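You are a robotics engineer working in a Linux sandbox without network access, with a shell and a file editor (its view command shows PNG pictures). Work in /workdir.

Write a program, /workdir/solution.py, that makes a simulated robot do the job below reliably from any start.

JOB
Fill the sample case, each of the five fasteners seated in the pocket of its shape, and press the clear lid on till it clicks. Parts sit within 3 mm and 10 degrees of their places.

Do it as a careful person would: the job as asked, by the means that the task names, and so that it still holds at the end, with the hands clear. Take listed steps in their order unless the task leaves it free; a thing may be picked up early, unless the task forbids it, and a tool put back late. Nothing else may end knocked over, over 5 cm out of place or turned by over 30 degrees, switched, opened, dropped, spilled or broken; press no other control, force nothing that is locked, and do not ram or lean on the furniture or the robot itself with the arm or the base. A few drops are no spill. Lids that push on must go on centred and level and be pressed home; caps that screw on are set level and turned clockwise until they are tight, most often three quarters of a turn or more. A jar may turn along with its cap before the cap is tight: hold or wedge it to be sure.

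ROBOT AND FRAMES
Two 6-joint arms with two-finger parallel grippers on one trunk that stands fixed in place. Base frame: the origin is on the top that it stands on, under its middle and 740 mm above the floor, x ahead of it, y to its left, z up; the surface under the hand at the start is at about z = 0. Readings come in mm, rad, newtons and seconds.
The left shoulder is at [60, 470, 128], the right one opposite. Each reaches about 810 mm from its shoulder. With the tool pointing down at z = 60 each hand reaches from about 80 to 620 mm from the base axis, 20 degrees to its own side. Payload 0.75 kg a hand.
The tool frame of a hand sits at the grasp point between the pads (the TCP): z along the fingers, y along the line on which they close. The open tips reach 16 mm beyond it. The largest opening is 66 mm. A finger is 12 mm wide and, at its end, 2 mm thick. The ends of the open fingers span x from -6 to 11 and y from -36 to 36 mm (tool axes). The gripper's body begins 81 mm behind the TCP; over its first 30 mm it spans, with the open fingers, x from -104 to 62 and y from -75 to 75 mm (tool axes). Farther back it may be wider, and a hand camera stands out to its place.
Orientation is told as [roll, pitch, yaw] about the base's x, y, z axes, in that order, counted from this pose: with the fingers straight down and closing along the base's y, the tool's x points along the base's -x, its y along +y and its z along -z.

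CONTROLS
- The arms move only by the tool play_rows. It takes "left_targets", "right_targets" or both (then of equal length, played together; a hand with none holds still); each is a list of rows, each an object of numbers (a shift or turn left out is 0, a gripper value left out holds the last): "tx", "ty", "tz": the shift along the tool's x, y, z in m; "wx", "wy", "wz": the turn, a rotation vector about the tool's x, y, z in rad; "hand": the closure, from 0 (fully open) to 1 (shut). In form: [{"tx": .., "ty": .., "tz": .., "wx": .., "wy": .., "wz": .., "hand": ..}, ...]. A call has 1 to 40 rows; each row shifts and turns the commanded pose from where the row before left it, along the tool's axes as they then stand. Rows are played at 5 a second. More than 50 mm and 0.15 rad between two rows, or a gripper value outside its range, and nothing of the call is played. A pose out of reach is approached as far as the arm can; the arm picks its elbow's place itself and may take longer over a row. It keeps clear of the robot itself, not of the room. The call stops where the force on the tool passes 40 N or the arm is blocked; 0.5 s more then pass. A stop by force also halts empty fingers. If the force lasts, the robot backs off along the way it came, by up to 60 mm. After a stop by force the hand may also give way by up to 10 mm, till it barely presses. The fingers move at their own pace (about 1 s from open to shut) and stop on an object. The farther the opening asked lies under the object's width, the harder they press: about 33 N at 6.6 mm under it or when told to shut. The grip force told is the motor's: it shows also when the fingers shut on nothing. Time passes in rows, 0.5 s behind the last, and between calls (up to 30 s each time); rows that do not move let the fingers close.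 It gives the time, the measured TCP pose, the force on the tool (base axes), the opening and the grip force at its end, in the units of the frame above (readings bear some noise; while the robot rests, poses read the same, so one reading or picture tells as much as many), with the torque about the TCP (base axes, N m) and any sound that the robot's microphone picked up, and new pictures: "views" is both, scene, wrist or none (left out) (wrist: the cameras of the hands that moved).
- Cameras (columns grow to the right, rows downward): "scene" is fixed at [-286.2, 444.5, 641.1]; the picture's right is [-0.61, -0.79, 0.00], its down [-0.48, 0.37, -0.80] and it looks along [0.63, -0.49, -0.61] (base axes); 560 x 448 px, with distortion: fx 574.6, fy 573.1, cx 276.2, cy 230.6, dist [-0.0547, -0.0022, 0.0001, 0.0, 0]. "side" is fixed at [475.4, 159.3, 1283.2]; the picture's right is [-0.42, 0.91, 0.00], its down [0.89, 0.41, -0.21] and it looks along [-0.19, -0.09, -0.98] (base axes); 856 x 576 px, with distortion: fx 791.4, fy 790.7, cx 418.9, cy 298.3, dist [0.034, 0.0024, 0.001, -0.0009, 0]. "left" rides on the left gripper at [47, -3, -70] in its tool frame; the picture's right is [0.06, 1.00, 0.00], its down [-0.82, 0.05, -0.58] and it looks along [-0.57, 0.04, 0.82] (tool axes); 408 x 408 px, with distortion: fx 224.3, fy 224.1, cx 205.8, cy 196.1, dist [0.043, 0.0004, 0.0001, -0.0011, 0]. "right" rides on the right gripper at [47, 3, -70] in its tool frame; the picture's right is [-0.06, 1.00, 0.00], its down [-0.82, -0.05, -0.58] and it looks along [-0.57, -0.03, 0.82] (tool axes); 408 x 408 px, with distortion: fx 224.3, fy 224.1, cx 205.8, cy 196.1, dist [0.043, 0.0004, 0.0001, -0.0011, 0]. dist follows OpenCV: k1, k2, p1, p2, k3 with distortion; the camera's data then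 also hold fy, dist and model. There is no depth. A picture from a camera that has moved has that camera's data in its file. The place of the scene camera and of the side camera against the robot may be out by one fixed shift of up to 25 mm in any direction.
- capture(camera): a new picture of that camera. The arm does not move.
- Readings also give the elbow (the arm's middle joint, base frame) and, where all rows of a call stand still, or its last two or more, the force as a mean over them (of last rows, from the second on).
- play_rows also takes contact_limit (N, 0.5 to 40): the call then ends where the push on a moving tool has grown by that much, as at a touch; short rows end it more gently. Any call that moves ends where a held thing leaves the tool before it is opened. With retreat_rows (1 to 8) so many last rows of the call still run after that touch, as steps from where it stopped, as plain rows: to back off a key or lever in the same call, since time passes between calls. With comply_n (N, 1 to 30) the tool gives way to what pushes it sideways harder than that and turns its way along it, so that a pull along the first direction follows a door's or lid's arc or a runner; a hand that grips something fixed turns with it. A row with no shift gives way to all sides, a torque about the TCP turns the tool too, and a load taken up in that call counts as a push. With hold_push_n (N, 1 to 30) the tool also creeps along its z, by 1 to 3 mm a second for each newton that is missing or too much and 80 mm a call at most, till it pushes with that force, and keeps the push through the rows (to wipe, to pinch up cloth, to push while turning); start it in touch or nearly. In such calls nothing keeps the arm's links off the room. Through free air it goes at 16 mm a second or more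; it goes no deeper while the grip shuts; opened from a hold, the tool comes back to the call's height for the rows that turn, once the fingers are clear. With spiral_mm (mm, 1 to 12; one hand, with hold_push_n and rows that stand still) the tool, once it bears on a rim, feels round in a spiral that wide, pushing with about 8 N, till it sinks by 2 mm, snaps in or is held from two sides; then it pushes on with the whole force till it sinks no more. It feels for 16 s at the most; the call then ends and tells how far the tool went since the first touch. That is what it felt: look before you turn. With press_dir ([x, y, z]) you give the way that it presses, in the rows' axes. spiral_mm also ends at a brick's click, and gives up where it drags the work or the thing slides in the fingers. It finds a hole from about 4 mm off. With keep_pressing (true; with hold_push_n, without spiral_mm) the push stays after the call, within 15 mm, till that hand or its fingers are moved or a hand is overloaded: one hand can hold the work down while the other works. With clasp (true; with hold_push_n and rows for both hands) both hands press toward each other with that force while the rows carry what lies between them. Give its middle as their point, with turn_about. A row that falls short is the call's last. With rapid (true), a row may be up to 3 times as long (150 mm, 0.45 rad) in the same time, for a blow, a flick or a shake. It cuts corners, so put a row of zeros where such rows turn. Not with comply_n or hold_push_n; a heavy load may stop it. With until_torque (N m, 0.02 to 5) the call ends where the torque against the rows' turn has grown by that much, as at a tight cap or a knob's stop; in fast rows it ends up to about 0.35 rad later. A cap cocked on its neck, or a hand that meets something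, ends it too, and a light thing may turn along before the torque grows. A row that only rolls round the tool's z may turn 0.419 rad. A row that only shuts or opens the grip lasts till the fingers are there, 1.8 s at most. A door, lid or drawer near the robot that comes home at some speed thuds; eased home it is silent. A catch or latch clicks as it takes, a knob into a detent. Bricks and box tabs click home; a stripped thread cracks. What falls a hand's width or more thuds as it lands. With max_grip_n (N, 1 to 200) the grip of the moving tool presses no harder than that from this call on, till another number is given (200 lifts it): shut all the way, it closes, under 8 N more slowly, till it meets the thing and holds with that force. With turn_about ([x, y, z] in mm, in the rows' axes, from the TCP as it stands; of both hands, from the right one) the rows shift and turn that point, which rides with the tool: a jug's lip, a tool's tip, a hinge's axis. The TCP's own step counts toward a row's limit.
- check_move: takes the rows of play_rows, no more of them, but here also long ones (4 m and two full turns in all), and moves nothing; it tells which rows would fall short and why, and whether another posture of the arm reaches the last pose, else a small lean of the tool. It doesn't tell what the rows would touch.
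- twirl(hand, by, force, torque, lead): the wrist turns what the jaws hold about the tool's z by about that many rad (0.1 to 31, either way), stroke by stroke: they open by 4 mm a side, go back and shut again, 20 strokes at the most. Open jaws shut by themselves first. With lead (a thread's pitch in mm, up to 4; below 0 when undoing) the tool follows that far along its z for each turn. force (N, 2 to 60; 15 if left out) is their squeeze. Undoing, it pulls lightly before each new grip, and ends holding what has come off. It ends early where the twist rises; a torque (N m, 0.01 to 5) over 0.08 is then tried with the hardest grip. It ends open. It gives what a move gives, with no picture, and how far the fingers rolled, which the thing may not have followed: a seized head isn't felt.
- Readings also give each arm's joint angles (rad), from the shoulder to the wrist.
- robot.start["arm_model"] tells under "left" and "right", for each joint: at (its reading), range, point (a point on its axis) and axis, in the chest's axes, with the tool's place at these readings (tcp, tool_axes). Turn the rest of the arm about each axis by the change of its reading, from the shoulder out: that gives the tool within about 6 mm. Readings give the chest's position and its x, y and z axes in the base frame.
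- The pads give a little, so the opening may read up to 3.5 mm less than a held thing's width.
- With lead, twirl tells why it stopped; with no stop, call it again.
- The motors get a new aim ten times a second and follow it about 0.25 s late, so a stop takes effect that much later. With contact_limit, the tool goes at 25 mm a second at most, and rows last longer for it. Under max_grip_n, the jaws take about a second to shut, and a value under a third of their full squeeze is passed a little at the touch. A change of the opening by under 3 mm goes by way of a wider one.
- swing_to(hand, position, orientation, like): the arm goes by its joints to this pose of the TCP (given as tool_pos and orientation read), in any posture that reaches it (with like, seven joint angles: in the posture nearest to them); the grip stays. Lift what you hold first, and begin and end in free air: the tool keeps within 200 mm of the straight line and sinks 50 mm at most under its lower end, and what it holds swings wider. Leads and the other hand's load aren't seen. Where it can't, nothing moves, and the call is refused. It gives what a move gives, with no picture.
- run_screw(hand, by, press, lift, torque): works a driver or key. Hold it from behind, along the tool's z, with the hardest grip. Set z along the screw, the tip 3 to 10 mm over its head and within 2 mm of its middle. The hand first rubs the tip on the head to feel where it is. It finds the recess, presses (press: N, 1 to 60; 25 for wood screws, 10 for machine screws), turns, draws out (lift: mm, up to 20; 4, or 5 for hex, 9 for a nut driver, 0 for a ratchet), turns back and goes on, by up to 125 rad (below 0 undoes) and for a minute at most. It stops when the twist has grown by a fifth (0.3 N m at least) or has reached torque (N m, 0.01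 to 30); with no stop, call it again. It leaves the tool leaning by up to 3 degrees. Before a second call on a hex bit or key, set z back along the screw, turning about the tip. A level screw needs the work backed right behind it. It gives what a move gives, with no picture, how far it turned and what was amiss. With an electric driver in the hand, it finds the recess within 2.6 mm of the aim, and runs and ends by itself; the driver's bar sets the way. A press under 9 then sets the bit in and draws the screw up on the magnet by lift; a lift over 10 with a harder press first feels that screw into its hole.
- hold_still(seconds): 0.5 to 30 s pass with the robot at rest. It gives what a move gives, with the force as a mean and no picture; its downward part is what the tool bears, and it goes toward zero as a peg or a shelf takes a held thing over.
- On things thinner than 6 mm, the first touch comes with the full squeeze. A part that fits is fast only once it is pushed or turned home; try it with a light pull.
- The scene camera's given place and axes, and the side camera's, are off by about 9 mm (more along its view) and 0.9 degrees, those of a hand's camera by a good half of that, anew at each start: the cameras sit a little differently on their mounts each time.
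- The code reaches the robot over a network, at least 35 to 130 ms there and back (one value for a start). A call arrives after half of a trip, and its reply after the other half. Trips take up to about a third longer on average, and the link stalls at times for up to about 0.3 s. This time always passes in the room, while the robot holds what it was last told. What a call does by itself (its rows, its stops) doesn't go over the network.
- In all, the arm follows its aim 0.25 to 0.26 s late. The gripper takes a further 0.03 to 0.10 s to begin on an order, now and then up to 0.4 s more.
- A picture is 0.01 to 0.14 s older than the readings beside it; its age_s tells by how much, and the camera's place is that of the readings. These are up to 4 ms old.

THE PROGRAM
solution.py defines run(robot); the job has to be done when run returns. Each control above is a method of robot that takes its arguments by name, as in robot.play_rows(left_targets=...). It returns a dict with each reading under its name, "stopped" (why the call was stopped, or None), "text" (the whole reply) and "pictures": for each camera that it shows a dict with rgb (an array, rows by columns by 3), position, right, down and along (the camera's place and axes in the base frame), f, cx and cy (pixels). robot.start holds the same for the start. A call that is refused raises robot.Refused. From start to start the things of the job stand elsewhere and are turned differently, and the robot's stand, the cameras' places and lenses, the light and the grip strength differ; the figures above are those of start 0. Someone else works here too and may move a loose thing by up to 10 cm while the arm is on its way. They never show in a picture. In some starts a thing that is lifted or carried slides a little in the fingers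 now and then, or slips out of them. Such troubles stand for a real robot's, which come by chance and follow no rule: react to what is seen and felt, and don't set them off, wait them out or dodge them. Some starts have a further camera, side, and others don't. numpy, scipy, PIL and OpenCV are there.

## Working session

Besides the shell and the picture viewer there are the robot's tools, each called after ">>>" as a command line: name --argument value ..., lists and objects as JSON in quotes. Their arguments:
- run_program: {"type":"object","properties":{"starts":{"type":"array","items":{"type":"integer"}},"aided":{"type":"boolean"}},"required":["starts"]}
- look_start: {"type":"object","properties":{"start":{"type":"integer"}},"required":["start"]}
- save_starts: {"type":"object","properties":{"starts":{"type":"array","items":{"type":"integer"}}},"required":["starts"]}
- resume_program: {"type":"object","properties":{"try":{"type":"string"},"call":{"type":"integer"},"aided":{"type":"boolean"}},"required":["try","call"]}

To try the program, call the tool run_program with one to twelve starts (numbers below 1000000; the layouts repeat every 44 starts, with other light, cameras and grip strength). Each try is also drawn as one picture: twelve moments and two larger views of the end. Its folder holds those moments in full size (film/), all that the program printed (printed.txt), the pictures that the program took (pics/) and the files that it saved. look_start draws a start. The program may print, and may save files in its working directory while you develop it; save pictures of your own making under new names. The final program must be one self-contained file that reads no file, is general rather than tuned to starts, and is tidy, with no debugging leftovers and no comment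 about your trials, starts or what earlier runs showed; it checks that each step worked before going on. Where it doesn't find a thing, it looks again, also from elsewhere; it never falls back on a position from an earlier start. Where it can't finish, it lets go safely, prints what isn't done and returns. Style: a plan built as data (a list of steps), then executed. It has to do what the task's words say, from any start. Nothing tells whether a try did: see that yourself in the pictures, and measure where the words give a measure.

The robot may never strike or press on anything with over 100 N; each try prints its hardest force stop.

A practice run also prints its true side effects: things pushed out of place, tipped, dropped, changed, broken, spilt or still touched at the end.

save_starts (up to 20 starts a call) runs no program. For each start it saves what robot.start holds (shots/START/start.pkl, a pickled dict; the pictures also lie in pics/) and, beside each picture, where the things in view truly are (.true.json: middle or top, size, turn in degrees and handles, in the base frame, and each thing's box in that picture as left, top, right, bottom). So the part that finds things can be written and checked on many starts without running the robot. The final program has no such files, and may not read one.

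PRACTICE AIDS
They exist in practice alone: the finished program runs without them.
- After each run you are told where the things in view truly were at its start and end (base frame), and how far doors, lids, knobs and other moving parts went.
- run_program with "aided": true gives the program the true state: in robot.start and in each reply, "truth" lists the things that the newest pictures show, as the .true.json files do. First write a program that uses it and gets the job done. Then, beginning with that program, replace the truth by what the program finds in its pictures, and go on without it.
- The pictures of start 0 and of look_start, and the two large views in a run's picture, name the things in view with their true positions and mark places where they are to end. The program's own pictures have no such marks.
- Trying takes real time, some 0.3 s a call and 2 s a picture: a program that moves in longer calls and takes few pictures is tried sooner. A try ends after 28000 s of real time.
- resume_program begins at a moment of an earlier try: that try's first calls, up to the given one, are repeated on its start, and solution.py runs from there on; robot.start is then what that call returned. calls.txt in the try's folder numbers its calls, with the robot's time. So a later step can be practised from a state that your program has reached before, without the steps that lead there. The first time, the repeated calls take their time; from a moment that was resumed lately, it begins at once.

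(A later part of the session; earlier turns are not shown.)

>>> run_program --starts '[158,159,160,161,162,163,164,165,166,167,168,169]'

```text
start 158: the program ran to its end; ended at 500 s after 424 calls; force stops 0; side effects: none; picture: runs/053_start158/film.png
truly, at the start (base frame, mm): sample case middle [264.0, 80.0, 11.0], turned -97.0 degrees; two-hole stopper middle [364.0, -65.0, 7.0], turned 121.0 degrees; ball stopper middle [145.0, 251.0, 11.0], turned 99.0 degrees; wheel stopper middle [306.0, 377.0, 7.0], turned 41.0 degrees; strap buckle middle [87.0, 59.0, 7.0], turned 50.0 degrees; cube stopper middle [235.0, 215.0, 11.0], turned 173.0 degrees; case lid middle [450.0, 172.0, 25.0], turned -92.0 degrees; stock carton middle [595.0, 420.0, 60.0], turned -88.0 degrees; scrap tray middle [285.0, -280.0, 13.0], turned -90.0 degrees; stock carton middle [605.0, 150.0, 50.0], turned -93.0 degrees
truly, at the end (base frame, mm): sample case middle [264.0, 80.0, 11.0], turned -97.0 degrees; two-hole stopper middle [246.0, 145.0, 22.0], turned 83.0 degrees; ball stopper middle [237.0, 84.0, 26.0], turned 177.0 degrees; wheel stopper middle [230.0, 22.0, 22.0], turned -97.0 degrees; strap buckle middle [298.0, 138.0, 22.0], turned -97.0 degrees; cube stopper middle [282.0, 14.0, 26.0], turned -7.0 degrees; case lid middle [264.0, 80.0, 34.0], turned 83.0 degrees; leaflet middle [554.0, -480.0, 133.0], turned -90.0 degrees; dispenser foot middle [275.0, -480.0, 49.0], turned -90.0 degrees; scrap tray middle [285.0, -280.0, 13.0], turned -90.0 degrees; stock carton middle [595.0, 420.0, 60.0], turned -88.0 degrees; spool middle [255.0, -650.0, 29.0], turned -90.0 degrees; empty spool middle [365.0, -720.0, 29.0], turned -90.0 degrees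; stock carton middle [605.0, 150.0, 50.0], turned -93.0 degrees
The case is filled and its lid has clicked home.

start 159: the program ran to its end; ended at 533 s after 450 calls; force stops 0; side effects: none; picture: runs/053_start159/film.png
truly, at the start (base frame, mm): sample case middle [197.0, 147.0, 11.0], turned 85.0 degrees; two-hole stopper middle [255.0, 316.0, 7.0], turned 102.0 degrees; ball stopper middle [98.0, -34.0, 11.0], turned 68.0 degrees; wheel stopper middle [366.0, 256.0, 7.0], turned 64.0 degrees; strap buckle middle [305.0, -75.0, 7.0], turned -28.0 degrees; cube stopper middle [449.0, 325.0, 11.0], turned 138.0 degrees; case lid middle [435.0, 109.0, 25.0], turned 37.0 degrees; scrap tray middle [335.0, -280.0, 13.0], turned -90.0 degrees; stock carton middle [655.0, 150.0, 50.0], turned -93.0 degrees; stock carton middle [645.0, 420.0, 60.0], turned -88.0 degrees
truly, at the end (base frame, mm): sample case middle [197.0, 150.0, 11.0], turned 85.0 degrees; two-hole stopper middle [217.0, 86.0, 22.0], turned -95.0 degrees; ball stopper middle [222.0, 149.0, 26.0], turned -179.0 degrees; wheel stopper middle [229.0, 210.0, 22.0], turned 84.0 degrees; strap buckle middle [166.0, 90.0, 22.0], turned -95.0 degrees; cube stopper middle [177.0, 215.0, 26.0], turned -6.0 degrees; case lid middle [197.0, 150.0, 34.0], turned 85.0 degrees; dispenser foot middle [325.0, -480.0, 49.0], turned -90.0 degrees; scrap tray middle [335.0, -280.0, 13.0], turned -90.0 degrees; leaflet middle [604.0, -480.0, 133.0], turned -90.0 degrees; spool middle [305.0, -650.0, 29.0], turned -90.0 degrees; stock carton middle [645.0, 420.0, 60.0], turned -88.0 degrees; empty spool middle [415.0, -720.0, 29.0], turned -90.0 degrees; stock carton middle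 [655.0, 150.0, 50.0], turned -93.0 degrees
seat the ball: the ball isn't where it was
The case is filled and its lid has clicked home.

start 160: the program ran to its end; ended at 537 s after 472 calls; force stops 0; side effects: none; picture: runs/053_start160/film.png
truly, at the start (base frame, mm): sample case middle [321.0, 113.0, 11.0], turned -89.0 degrees; two-hole stopper middle [270.0, -30.0, 7.0], turned -1.0 degrees; ball stopper middle [427.0, 96.0, 11.0], turned -176.0 degrees; wheel stopper middle [461.0, -19.0, 7.0], turned 1.0 degrees; strap buckle middle [181.0, 146.0, 7.0], turned -126.0 degrees; cube stopper middle [288.0, 425.0, 11.0], turned -17.0 degrees; case lid middle [496.0, 257.0, 25.0], turned -90.0 degrees; dispenser foot middle [325.0, -480.0, 49.0], turned -90.0 degrees; leaflet middle [604.0, -480.0, 133.0], turned -90.0 degrees; spool middle [305.0, -650.0, 29.0], turned -90.0 degrees; scrap tray middle [335.0, -280.0, 13.0], turned -90.0 degrees; empty spool middle [415.0, -720.0, 29.0], turned -90.0 degrees; stock carton middle [645.0, 420.0, 60.0], turned -88.0 degrees; stock carton middle [655.0, 150.0, 50.0], turned -93.0 degrees
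truly, at the end (base frame, mm): sample case middle [321.0, 116.0, 11.0], turned -88.0 degrees; two-hole stopper middle [293.0, 178.0, 22.0], turned 92.0 degrees; ball stopper middle [296.0, 116.0, 26.0], turned 144.0 degrees; wheel stopper middle [297.0, 53.0, 22.0], turned -88.0 degrees; strap buckle middle [345.0, 179.0, 22.0], turned 91.0 degrees; cube stopper middle [349.0, 56.0, 26.0], turned 1.0 degrees; case lid middle [321.0, 116.0, 34.0], turned 92.0 degrees; dispenser foot middle [325.0, -480.0, 49.0], turned -90.0 degrees; scrap tray middle [335.0, -280.0, 13.0], turned -90.0 degrees; leaflet middle [604.0, -480.0, 133.0], turned -90.0 degrees; spool middle [305.0, -650.0, 29.0], turned -90.0 degrees; stock carton middle [645.0, 420.0, 60.0], turned -88.0 degrees; empty spool middle [415.0, -720.0, 29.0], turned -90.0 degrees; stock carton middle [655.0, 150.0, 50.0], turned -93.0 degrees
The case is filled and its lid has clicked home.

start 161: the program ran to its end; ended at 474 s after 403 calls; force stops 0; side effects: none; picture: runs/053_start161/film.png
truly, at the start (base frame, mm): sample case middle [305.0, 130.0, 11.0], turned -90.0 degrees; two-hole stopper middle [203.0, 55.0, 7.0], turned -164.0 degrees; ball stopper middle [247.0, -34.0, 11.0], turned -49.0 degrees; wheel stopper middle [104.0, 213.0, 7.0], turned 141.0 degrees; strap buckle middle [312.0, -71.0, 7.0], turned 79.0 degrees; cube stopper middle [307.0, 372.0, 11.0], turned 7.0 degrees; case lid middle [459.0, 223.0, 25.0], turned 95.0 degrees; scrap tray middle [335.0, -280.0, 13.0], turned -90.0 degrees; stock carton middle [655.0, 150.0, 50.0], turned -93.0 degrees; stock carton middle [645.0, 420.0, 60.0], turned -88.0 degrees
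truly, at the end (base frame, mm): sample case middle [304.0, 132.0, 11.0], turned -90.0 degrees; two-hole stopper middle [278.0, 194.0, 22.0], turned 90.0 degrees; ball stopper middle [277.0, 133.0, 26.0], turned -80.0 degrees; wheel stopper middle [278.0, 70.0, 22.0], turned -90.0 degrees; strap buckle middle [330.0, 194.0, 22.0], turned -90.0 degrees; cube stopper middle [329.0, 70.0, 26.0], turned -179.0 degrees; case lid middle [304.0, 132.0, 34.0], turned -90.0 degrees; dispenser foot middle [325.0, -480.0, 49.0], turned -90.0 degrees; scrap tray middle [335.0, -280.0, 13.0], turned -90.0 degrees; leaflet middle [604.0, -480.0, 133.0], turned -90.0 degrees; spool middle [305.0, -650.0, 29.0], turned -90.0 degrees; stock carton middle [645.0, 420.0, 60.0], turned -88.0 degrees; empty spool middle [415.0, -720.0, 29.0], turned -90.0 degrees; stock carton middle [655.0, 150.0, 50.0], turned -93.0 degrees
The case is filled and its lid has clicked home.

start 162: the program ran to its end; ended at 534 s after 443 calls; force stops 0; side effects: none; picture: runs/053_start162/film.png
truly, at the start (base frame, mm): sample case middle [178.0, -50.0, 11.0], turned 54.0 degrees; two-hole stopper middle [173.0, 115.0, 7.0], turned -65.0 degrees; ball stopper middle [291.0, 311.0, 11.0], turned -33.0 degrees; wheel stopper middle [480.0, 228.0, 7.0], turned -53.0 degrees; strap buckle middle [274.0, 179.0, 7.0], turned 141.0 degrees; cube stopper middle [254.0, 270.0, 11.0], turned 98.0 degrees; case lid middle [353.0, 445.0, 25.0], turned -18.0 degrees; scrap tray middle [335.0, -280.0, 13.0], turned -90.0 degrees; stock carton middle [655.0, 150.0, 50.0], turned -93.0 degrees; stock carton middle [645.0, 420.0, 60.0], turned -88.0 degrees
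truly, at the end (base frame, mm): sample case middle [177.0, -48.0, 11.0], turned 55.0 degrees; two-hole stopper middle [162.0, -114.0, 22.0], turned 54.0 degrees; ball stopper middle [199.0, -62.0, 26.0], turned 33.0 degrees; wheel stopper middle [233.0, -13.0, 22.0], turned 55.0 degrees; strap buckle middle [120.0, -83.0, 22.0], turned -125.0 degrees; cube stopper middle [192.0, 17.0, 26.0], turned -36.0 degrees; case lid middle [177.0, -48.0, 34.0], turned 55.0 degrees; dispenser foot middle [325.0, -480.0, 49.0], turned -90.0 degrees; scrap tray middle [335.0, -280.0, 13.0], turned -90.0 degrees; leaflet middle [604.0, -480.0, 133.0], turned -90.0 degrees; spool middle [305.0, -650.0, 29.0], turned -90.0 degrees; stock carton middle [650.0, 423.0, 60.0], turned -86.0 degrees; empty spool middle [415.0, -720.0, 29.0], turned -90.0 degrees; stock carton middle [655.0, 150.0, 50.0], turned -93.0 degrees
The case is filled and its lid has clicked home.

start 163: the program ran to its end; ended at 442 s after 391 calls; force stops 0; side effects: none; picture: runs/053_start163/film.png
truly, at the start (base frame, mm): sample case middle [267.0, 379.0, 11.0], turned 45.0 degrees; two-hole stopper middle [183.0, -1.0, 7.0], turned 88.0 degrees; ball stopper middle [107.0, 333.0, 11.0], turned 0.0 degrees; wheel stopper middle [179.0, 58.0, 7.0], turned -114.0 degrees; strap buckle middle [257.0, -63.0, 7.0], turned 80.0 degrees; cube stopper middle [484.0, 212.0, 11.0], turned 80.0 degrees; case lid middle [394.0, 120.0, 25.0], turned 92.0 degrees; leaflet middle [554.0, -430.0, 133.0], turned -90.0 degrees; dispenser foot middle [275.0, -430.0, 49.0], turned -90.0 degrees; spool middle [255.0, -600.0, 29.0], turned -90.0 degrees; empty spool middle [365.0, -670.0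, 29.0], turned -90.0 degrees; stock carton middle [595.0, 470.0, 60.0], turned -88.0 degrees; scrap tray middle [285.0, -230.0, 13.0], turned -90.0 degrees; stock carton middle [605.0, 200.0, 50.0], turned -93.0 degrees
truly, at the end (base frame, mm): sample case middle [265.0, 379.0, 11.0], turned 46.0 degrees; two-hole stopper middle [241.0, 317.0, 22.0], turned 46.0 degrees; ball stopper middle [283.0, 362.0, 26.0], turned 102.0 degrees; wheel stopper middle [327.0, 406.0, 22.0], turned 46.0 degrees; strap buckle middle [203.0, 353.0, 22.0], turned 46.0 degrees; cube stopper middle [290.0, 441.0, 26.0], turned -44.0 degrees; case lid middle [265.0, 379.0, 34.0], turned 46.0 degrees; leaflet middle [554.0, -430.0, 133.0], turned -90.0 degrees; dispenser foot middle [275.0, -430.0, 49.0], turned -90.0 degrees; stock carton middle [595.0, 470.0, 60.0], turned -88.0 degrees; spool middle [255.0, -600.0, 29.0], turned -90.0 degrees; scrap tray middle [285.0, -230.0, 13.0], turned -90.0 degrees; empty spool middle [365.0, -670.0, 29.0], turned -90.0 degrees; stock carton middle [605.0, 200.0, 50.0], turned -93.0 degrees
seat the ball: the ball isn't where it was
The case is filled and its lid has clicked home.

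start 164: the program ran to its end; ended at 577 s after 454 calls; force stops 0; side effects: none; picture: runs/053_start164/film.png
truly, at the start (base frame, mm): sample case middle [257.0, 125.0, 11.0], turned -35.0 degrees; two-hole stopper middle [263.0, -73.0, 7.0], turned 68.0 degrees; ball stopper middle [379.0, -134.0, 11.0], turned 127.0 degrees; wheel stopper middle [317.0, 295.0, 7.0], turned 136.0 degrees; strap buckle middle [489.0, -44.0, 7.0], turned 112.0 degrees; cube stopper middle [189.0, 293.0, 11.0], turned -126.0 degrees; case lid middle [472.0, 177.0, 25.0], turned -87.0 degrees; scrap tray middle [335.0, -280.0, 13.0], turned -90.0 degrees; stock carton middle [655.0, 150.0, 50.0], turned -93.0 degrees
truly, at the end (base frame, mm): sample case middle [256.0, 125.0, 11.0], turned -35.0 degrees; two-hole stopper middle [191.0, 140.0, 22.0], turned -35.0 degrees; ball stopper middle [240.0, 104.0, 26.0], turned 91.0 degrees; wheel stopper middle [292.0, 69.0, 22.0], turned -36.0 degrees; strap buckle middle [221.0, 182.0, 22.0], turned -36.0 degrees; cube stopper middle [322.0, 111.0, 26.0], turned 145.0 degrees; case lid middle [256.0, 125.0, 34.0], turned 145.0 degrees; dispenser foot middle [325.0, -480.0, 49.0], turned -90.0 degrees; scrap tray middle [335.0, -280.0, 13.0], turned -90.0 degrees; leaflet middle [604.0, -480.0, 133.0], turned -90.0 degrees; spool middle [305.0, -650.0, 29.0], turned -90.0 degrees; stock carton middle [645.0, 420.0, 60.0], turned -88.0 degrees; empty spool middle [415.0, -720.0, 29.0], turned -90.0 degrees; stock carton middle [655.0, 150.0, 50.0], turned -93.0 degrees
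The case is filled and its lid has clicked home.

start 165: the program ran to its end; ended at 476 s after 387 calls; force stops 0; side effects: none; picture: runs/053_start165/film.png
truly, at the start (base frame, mm): sample case middle [293.0, 132.0, 11.0], turned -87.0 degrees; two-hole stopper middle [126.0, 66.0, 7.0], turned -129.0 degrees; ball stopper middle [148.0, 246.0, 11.0], turned 69.0 degrees; wheel stopper middle [206.0, 315.0, 7.0], turned 176.0 degrees; strap buckle middle [477.0, 31.0, 7.0], turned 153.0 degrees; cube stopper middle [398.0, 69.0, 11.0], turned -163.0 degrees; case lid middle [450.0, 364.0, 25.0], turned 119.0 degrees; dispenser foot middle [325.0, -480.0, 49.0], turned -90.0 degrees; leaflet middle [604.0, -480.0, 133.0], turned -90.0 degrees; spool middle [305.0, -650.0, 29.0], turned -90.0 degrees; scrap tray middle [335.0, -280.0, 13.0], turned -90.0 degrees; empty spool middle [415.0, -720.0, 29.0], turned -90.0 degrees; stock carton middle [645.0, 420.0, 60.0], turned -88.0 degrees
truly, at the end (base frame, mm): sample case middle [292.0, 133.0, 11.0], turned -86.0 degrees; two-hole stopper middle [262.0, 194.0, 22.0], turned 94.0 degrees; ball stopper middle [266.0, 133.0, 26.0], turned -100.0 degrees; wheel stopper middle [270.0, 70.0, 22.0], turned -86.0 degrees; strap buckle middle [313.0, 197.0, 22.0], turned -86.0 degrees; cube stopper middle [322.0, 74.0, 26.0], turned 94.0 degrees; case lid middle [292.0, 133.0, 34.0], turned -86.0 degrees; dispenser foot middle [325.0, -480.0, 49.0], turned -90.0 degrees; scrap tray middle [335.0, -280.0, 13.0], turned -90.0 degrees; leaflet middle [604.0, -480.0, 133.0], turned -90.0 degrees; spool middle [305.0, -650.0, 29.0], turned -90.0 degrees; stock carton middle [645.0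, 420.0, 60.0], turned -88.0 degrees; empty spool middle [415.0, -720.0, 29.0], turned -90.0 degrees; stock carton middle [655.0, 150.0, 50.0], turned -93.0 degrees
The case is filled and its lid has clicked home.

start 166: the program ran to its end; ended at 625 s after 501 calls; force stops 0; side effects: none; picture: runs/053_start166/film.png
truly, at the start (base frame, mm): sample case middle [260.0, 203.0, 11.0], turned -150.0 degrees; two-hole stopper middle [244.0, -117.0, 7.0], turned -21.0 degrees; ball stopper middle [435.0, 237.0, 11.0], turned -106.0 degrees; wheel stopper middle [453.0, 322.0, 7.0], turned -124.0 degrees; strap buckle middle [344.0, 50.0, 7.0], turned 95.0 degrees; cube stopper middle [247.0, 352.0, 11.0], turned 119.0 degrees; case lid middle [453.0, 62.0, 25.0], turned 89.0 degrees; scrap tray middle [335.0, -280.0, 13.0], turned -90.0 degrees; stock carton middle [645.0, 420.0, 60.0], turned -88.0 degrees; stock carton middle [655.0, 150.0, 50.0], turned -93.0 degrees
truly, at the end (base frame, mm): sample case middle [259.0, 204.0, 11.0], turned -150.0 degrees; two-hole stopper middle [299.0, 258.0, 22.0], turned 30.0 degrees; ball stopper middle [244.0, 227.0, 26.0], turned 15.0 degrees; wheel stopper middle [192.0, 196.0, 22.0], turned -150.0 degrees; strap buckle middle [325.0, 213.0, 22.0], turned 30.0 degrees; cube stopper middle [218.0, 151.0, 26.0], turned 120.0 degrees; case lid middle [259.0, 204.0, 34.0], turned -150.0 degrees; dispenser foot middle [325.0, -480.0, 49.0], turned -90.0 degrees; scrap tray middle [335.0, -280.0, 13.0], turned -90.0 degrees; leaflet middle [604.0, -480.0, 133.0], turned -90.0 degrees; spool middle [305.0, -650.0, 29.0], turned -90.0 degrees; stock carton middle [645.0, 420.0, 60.0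], turned -88.0 degrees; empty spool middle [415.0, -720.0, 29.0], turned -90.0 degrees; stock carton middle [655.0, 150.0, 50.0], turned -93.0 degrees
seat the buckle: the buckle isn't where it was
check the filling: not seated: ball
The case is filled and its lid has clicked home.

start 167: the program ran to its end; ended at 544 s after 436 calls; force stops 0; side effects: none; picture: runs/053_start167/film.png
truly, at the start (base frame, mm): sample case middle [422.0, 159.0, 11.0], turned 2.0 degrees; two-hole stopper middle [442.0, -12.0, 7.0], turned 1.0 degrees; ball stopper middle [248.0, 39.0, 11.0], turned -84.0 degrees; wheel stopper middle [341.0, 291.0, 7.0], turned 45.0 degrees; strap buckle middle [383.0, -124.0, 7.0], turned -135.0 degrees; cube stopper middle [219.0, -16.0, 11.0], turned -132.0 degrees; case lid middle [219.0, 248.0, 25.0], turned -89.0 degrees; scrap tray middle [335.0, -280.0, 13.0], turned -90.0 degrees; stock carton middle [655.0, 150.0, 50.0], turned -93.0 degrees; stock carton middle [645.0, 420.0, 60.0], turned -88.0 degrees
truly, at the end (base frame, mm): sample case middle [423.0, 158.0, 11.0], turned 2.0 degrees; two-hole stopper middle [362.0, 130.0, 22.0], turned 2.0 degrees; ball stopper middle [423.0, 131.0, 26.0], turned 100.0 degrees; wheel stopper middle [485.0, 135.0, 22.0], turned 2.0 degrees; strap buckle middle [360.0, 182.0, 22.0], turned -178.0 degrees; cube stopper middle [484.0, 187.0, 26.0], turned -88.0 degrees; case lid middle [423.0, 158.0, 34.0], turned 2.0 degrees; dispenser foot middle [325.0, -480.0, 49.0], turned -90.0 degrees; scrap tray middle [335.0, -280.0, 13.0], turned -90.0 degrees; leaflet middle [604.0, -480.0, 133.0], turned -90.0 degrees; spool middle [305.0, -650.0, 29.0],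 turned -90.0 degrees; stock carton middle [645.0, 420.0, 60.0], turned -88.0 degrees; empty spool middle [415.0, -720.0, 29.0], turned -90.0 degrees; stock carton middle [655.0, 150.0, 50.0], turned -93.0 degrees
seat the ball: the ball isn't where it was
The case is filled and its lid has clicked home.

start 168: the program ran to its end; ended at 571 s after 456 calls; force stops 0; side effects: none; picture: runs/053_start168/film.png
truly, at the start (base frame, mm): sample case middle [240.0, 78.0, 11.0], turned -101.0 degrees; two-hole stopper middle [282.0, -73.0, 7.0], turned -11.0 degrees; ball stopper middle [231.0, -138.0, 11.0], turned 107.0 degrees; wheel stopper middle [263.0, 270.0, 7.0], turned -39.0 degrees; strap buckle middle [392.0, 60.0, 7.0], turned -66.0 degrees; cube stopper middle [469.0, 51.0, 11.0], turned -97.0 degrees; case lid middle [451.0, 214.0, 25.0], turned -86.0 degrees; scrap tray middle [335.0, -280.0, 13.0], turned -90.0 degrees; stock carton middle [645.0, 420.0, 60.0], turned -88.0 degrees; stock carton middle [655.0, 150.0, 50.0], turned -93.0 degrees
truly, at the end (base frame, mm): sample case middle [241.0, 75.0, 11.0], turned -101.0 degrees; two-hole stopper middle [227.0, 141.0, 22.0], turned -101.0 degrees; ball stopper middle [216.0, 81.0, 26.0], turned 0.0 degrees; wheel stopper middle [204.0, 20.0, 22.0], turned -101.0 degrees; strap buckle middle [278.0, 132.0, 22.0], turned -100.0 degrees; cube stopper middle [255.0, 9.0, 26.0], turned -102.0 degrees; case lid middle [241.0, 75.0, 34.0], turned 79.0 degrees; dispenser foot middle [325.0, -480.0, 49.0], turned -90.0 degrees; scrap tray middle [335.0, -280.0, 13.0], turned -90.0 degrees; leaflet middle [604.0, -480.0, 133.0], turned -90.0 degrees; spool middle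 [305.0, -650.0, 29.0], turned -90.0 degrees; stock carton middle [645.0, 420.0, 60.0], turned -88.0 degrees; empty spool middle [415.0, -720.0, 29.0], turned -90.0 degrees; stock carton middle [655.0, 150.0, 50.0], turned -93.0 degrees
seat the two-hole: the two-hole isn't where it was
The case is filled and its lid has clicked home.

start 169: the program ran to its end; ended at 488 s after 423 calls; force stops 0; side effects: none; picture: runs/053_start169/film.png
truly, at the start (base frame, mm): sample case middle [227.0, 196.0, 11.0], turned 8.0 degrees; two-hole stopper middle [181.0, 55.0, 7.0], turned -174.0 degrees; ball stopper middle [72.0, 14.0, 11.0], turned -14.0 degrees; wheel stopper middle [161.0, 375.0, 7.0], turned -48.0 degrees; strap buckle middle [252.0, 43.0, 7.0], turned 53.0 degrees; cube stopper middle [376.0, 284.0, 11.0], turned 129.0 degrees; case lid middle [461.0, 129.0, 25.0], turned 92.0 degrees; stock carton middle [595.0, 420.0, 60.0], turned -88.0 degrees; scrap tray middle [285.0, -280.0, 13.0], turned -90.0 degrees; stock carton middle [605.0, 150.0, 50.0], turned -93.0 degrees
truly, at the end (base frame, mm): sample case middle [227.0, 199.0, 11.0], turned 9.0 degrees; two-hole stopper middle [169.0, 164.0, 22.0], turned -170.0 degrees; ball stopper middle [231.0, 173.0, 26.0], turned 159.0 degrees; wheel stopper middle [292.0, 183.0, 22.0], turned 9.0 degrees; strap buckle middle [162.0, 215.0, 22.0], turned 8.0 degrees; cube stopper middle [285.0, 233.0, 26.0], turned -81.0 degrees; case lid middle [227.0, 199.0, 34.0], turned 9.0 degrees; leaflet middle [554.0, -480.0, 133.0], turned -90.0 degrees; dispenser foot middle [275.0, -480.0, 49.0], turned -90.0 degrees; scrap tray middle [285.0, -280.0, 13.0], turned -90.0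 degrees; stock carton middle [595.0, 420.0, 60.0], turned -88.0 degrees; spool middle [255.0, -650.0, 29.0], turned -90.0 degrees; empty spool middle [365.0, -720.0, 29.0], turned -90.0 degrees; stock carton middle [605.0, 150.0, 50.0], turned -93.0 degrees
The case is filled and its lid has clicked home.
```

```bash
cd /workdir && ls && cmp solution.py bak/solution_053.py && echo same && wc solution.py && cat /tmp/meas.py
```

```text
__pycache__
bak
dev
pics
runs
shots
solution.py
src
start0
view
same
 2005 11588 95501 solution.py
import numpy as np
# case, two-hole, ball, wheel, buckle, cube, lid : x y z yaw (true end poses as reported)
D={
124:[(240,78,11,-101),(226,144,22,79),(214,84,26,60),(203,22,22,-100),(276,134,22,-101),(254,12,26,169),(240,78,34,79)],
125:[(227,197,11,8),(169,163,22,-172),(230,172,26,1),(291,181,22,8),(162,214,22,9),(284,232,26,-82),(227,197,34,8)],
126:[(288,152,11,-87),(258,213,22,-87),(262,151,26,163),(266,90,22,-87),(310,216,22,-87),(317,93,26,93),(288,152,34,-87)],
127:[(279,262,11,-94),(257,326,22,-93),(253,264,26,80),(248,202,22,-94),(309,322,22,86),(300,199,26,176),(279,262,34,-94)],
128:[(258,269,11,-45),(196,295,22,134),(239,252,26,-149),(283,207,22,-46),(233,332,22,134),(320,243,26,45),(258,269,34,135)],
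129:[(223,85,11,43),(194,25,22,43),(241,66,26,47),(285,109,22,43),(159,62,22,43),(250,147,26,132),(223,85,34,43)],
130:[(277,121,11,-82),(243,179,22,97),(251,118,26,130),(260,57,22,-82),(294,187,22,98),(311,64,26,98),(277,121,34,98)],
131:[(131,-74,11,88),(155,-136,22,-92),(156,-74,26,133),(159,-12,22,88),(104,-135,22,-92),(107,-10,26,-1),(131,-74,34,-92)],
132:[(327,88,11,-100),(312,154,22,80),(302,91,26,-179),(291,32,22,-100),(364,144,22,-100),(342,23,26,-10),(327,88,34,-100)],
133:[(225,139,11,173),(290,157,22,172),(228,166,26,-113),(167,174,22,173),(283,106,22,172),(161,121,26,-8),(225,139,34,173)],
134:[(363,427,11,-34),(297,440,22,-34),(347,405,26,-54),(399,370,22,-34),(326,484,22,146),(428,413,26,146),(363,427,34,146)],
135:[(190,141,11,-158),(238,189,22,22),(179,166,26,-107),(123,142,22,-157),(257,140,22,22),(143,94,26,-67),(190,141,34,-158)]}
P=[(-62,-26,180),(0,-26,0),(62,-26,360),(-62,26,180),(62,26,90),(0,0,180)]
for s,r in D.items():
    c=r[0]; a=np.radians(c[3]); R=np.array([[np.cos(a),np.sin(a)],[-np.sin(a),np.cos(a)]])
    o=[]
    for t,p in zip(r[1:],P):
        d=R@(np.array(t[:2])-c[:2])-p[:2]; y=((t[3]-c[3]+p[2]/2)%p[2]-p[2]/2) if p[2] else 0
        o.append(f"{np.hypot(*d):.1f}mm/{y:+.0f}d")
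    print(s,*o)
```

```bash
cd /workdir && ls runs | tail -15; ls runs/053* | head -30; ls runs/053*/* | head -40
```

```text
052_start201
052_start245
052_start69
053_start158
053_start159
053_start160
053_start161
053_start162
053_start163
053_start164
053_start165
053_start166
053_start167
053_start168
053_start169
runs/053_start158:
calls.txt
film
film.png
pics
printed.txt
solution.py

runs/053_start159:
calls.txt
film
film.png
pics
printed.txt
solution.py

runs/053_start160:
calls.txt
film
film.png
pics
printed.txt
solution.py

runs/053_start161:
calls.txt
film
film.png
pics
printed.txt
runs/053_start158/calls.txt
runs/053_start158/film.png
runs/053_start158/printed.txt
runs/053_start158/solution.py
runs/053_start159/calls.txt
runs/053_start159/film.png
runs/053_start159/printed.txt
runs/053_start159/solution.py
runs/053_start160/calls.txt
runs/053_start160/film.png
runs/053_start160/printed.txt
runs/053_start160/solution.py
runs/053_start161/calls.txt
runs/053_start161/film.png
runs/053_start161/printed.txt
runs/053_start161/solution.py
runs/053_start162/calls.txt
runs/053_start162/film.png
runs/053_start162/printed.txt
runs/053_start162/solution.py
runs/053_start163/calls.txt
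runs/053_start163/film.png
runs/053_start163/printed.txt
runs/053_start163/solution.py
runs/053_start164/calls.txt
runs/053_start164/film.png
runs/053_start164/printed.txt
runs/053_start164/solution.py
runs/053_start165/calls.txt
runs/053_start165/film.png
runs/053_start165/printed.txt
runs/053_start165/solution.py
runs/053_start166/calls.txt
runs/053_start166/film.png
runs/053_start166/printed.txt
runs/053_start166/solution.py
runs/053_start167/calls.txt
runs/053_start167/film.png
runs/053_start167/printed.txt
runs/053_start167/solution.py
```

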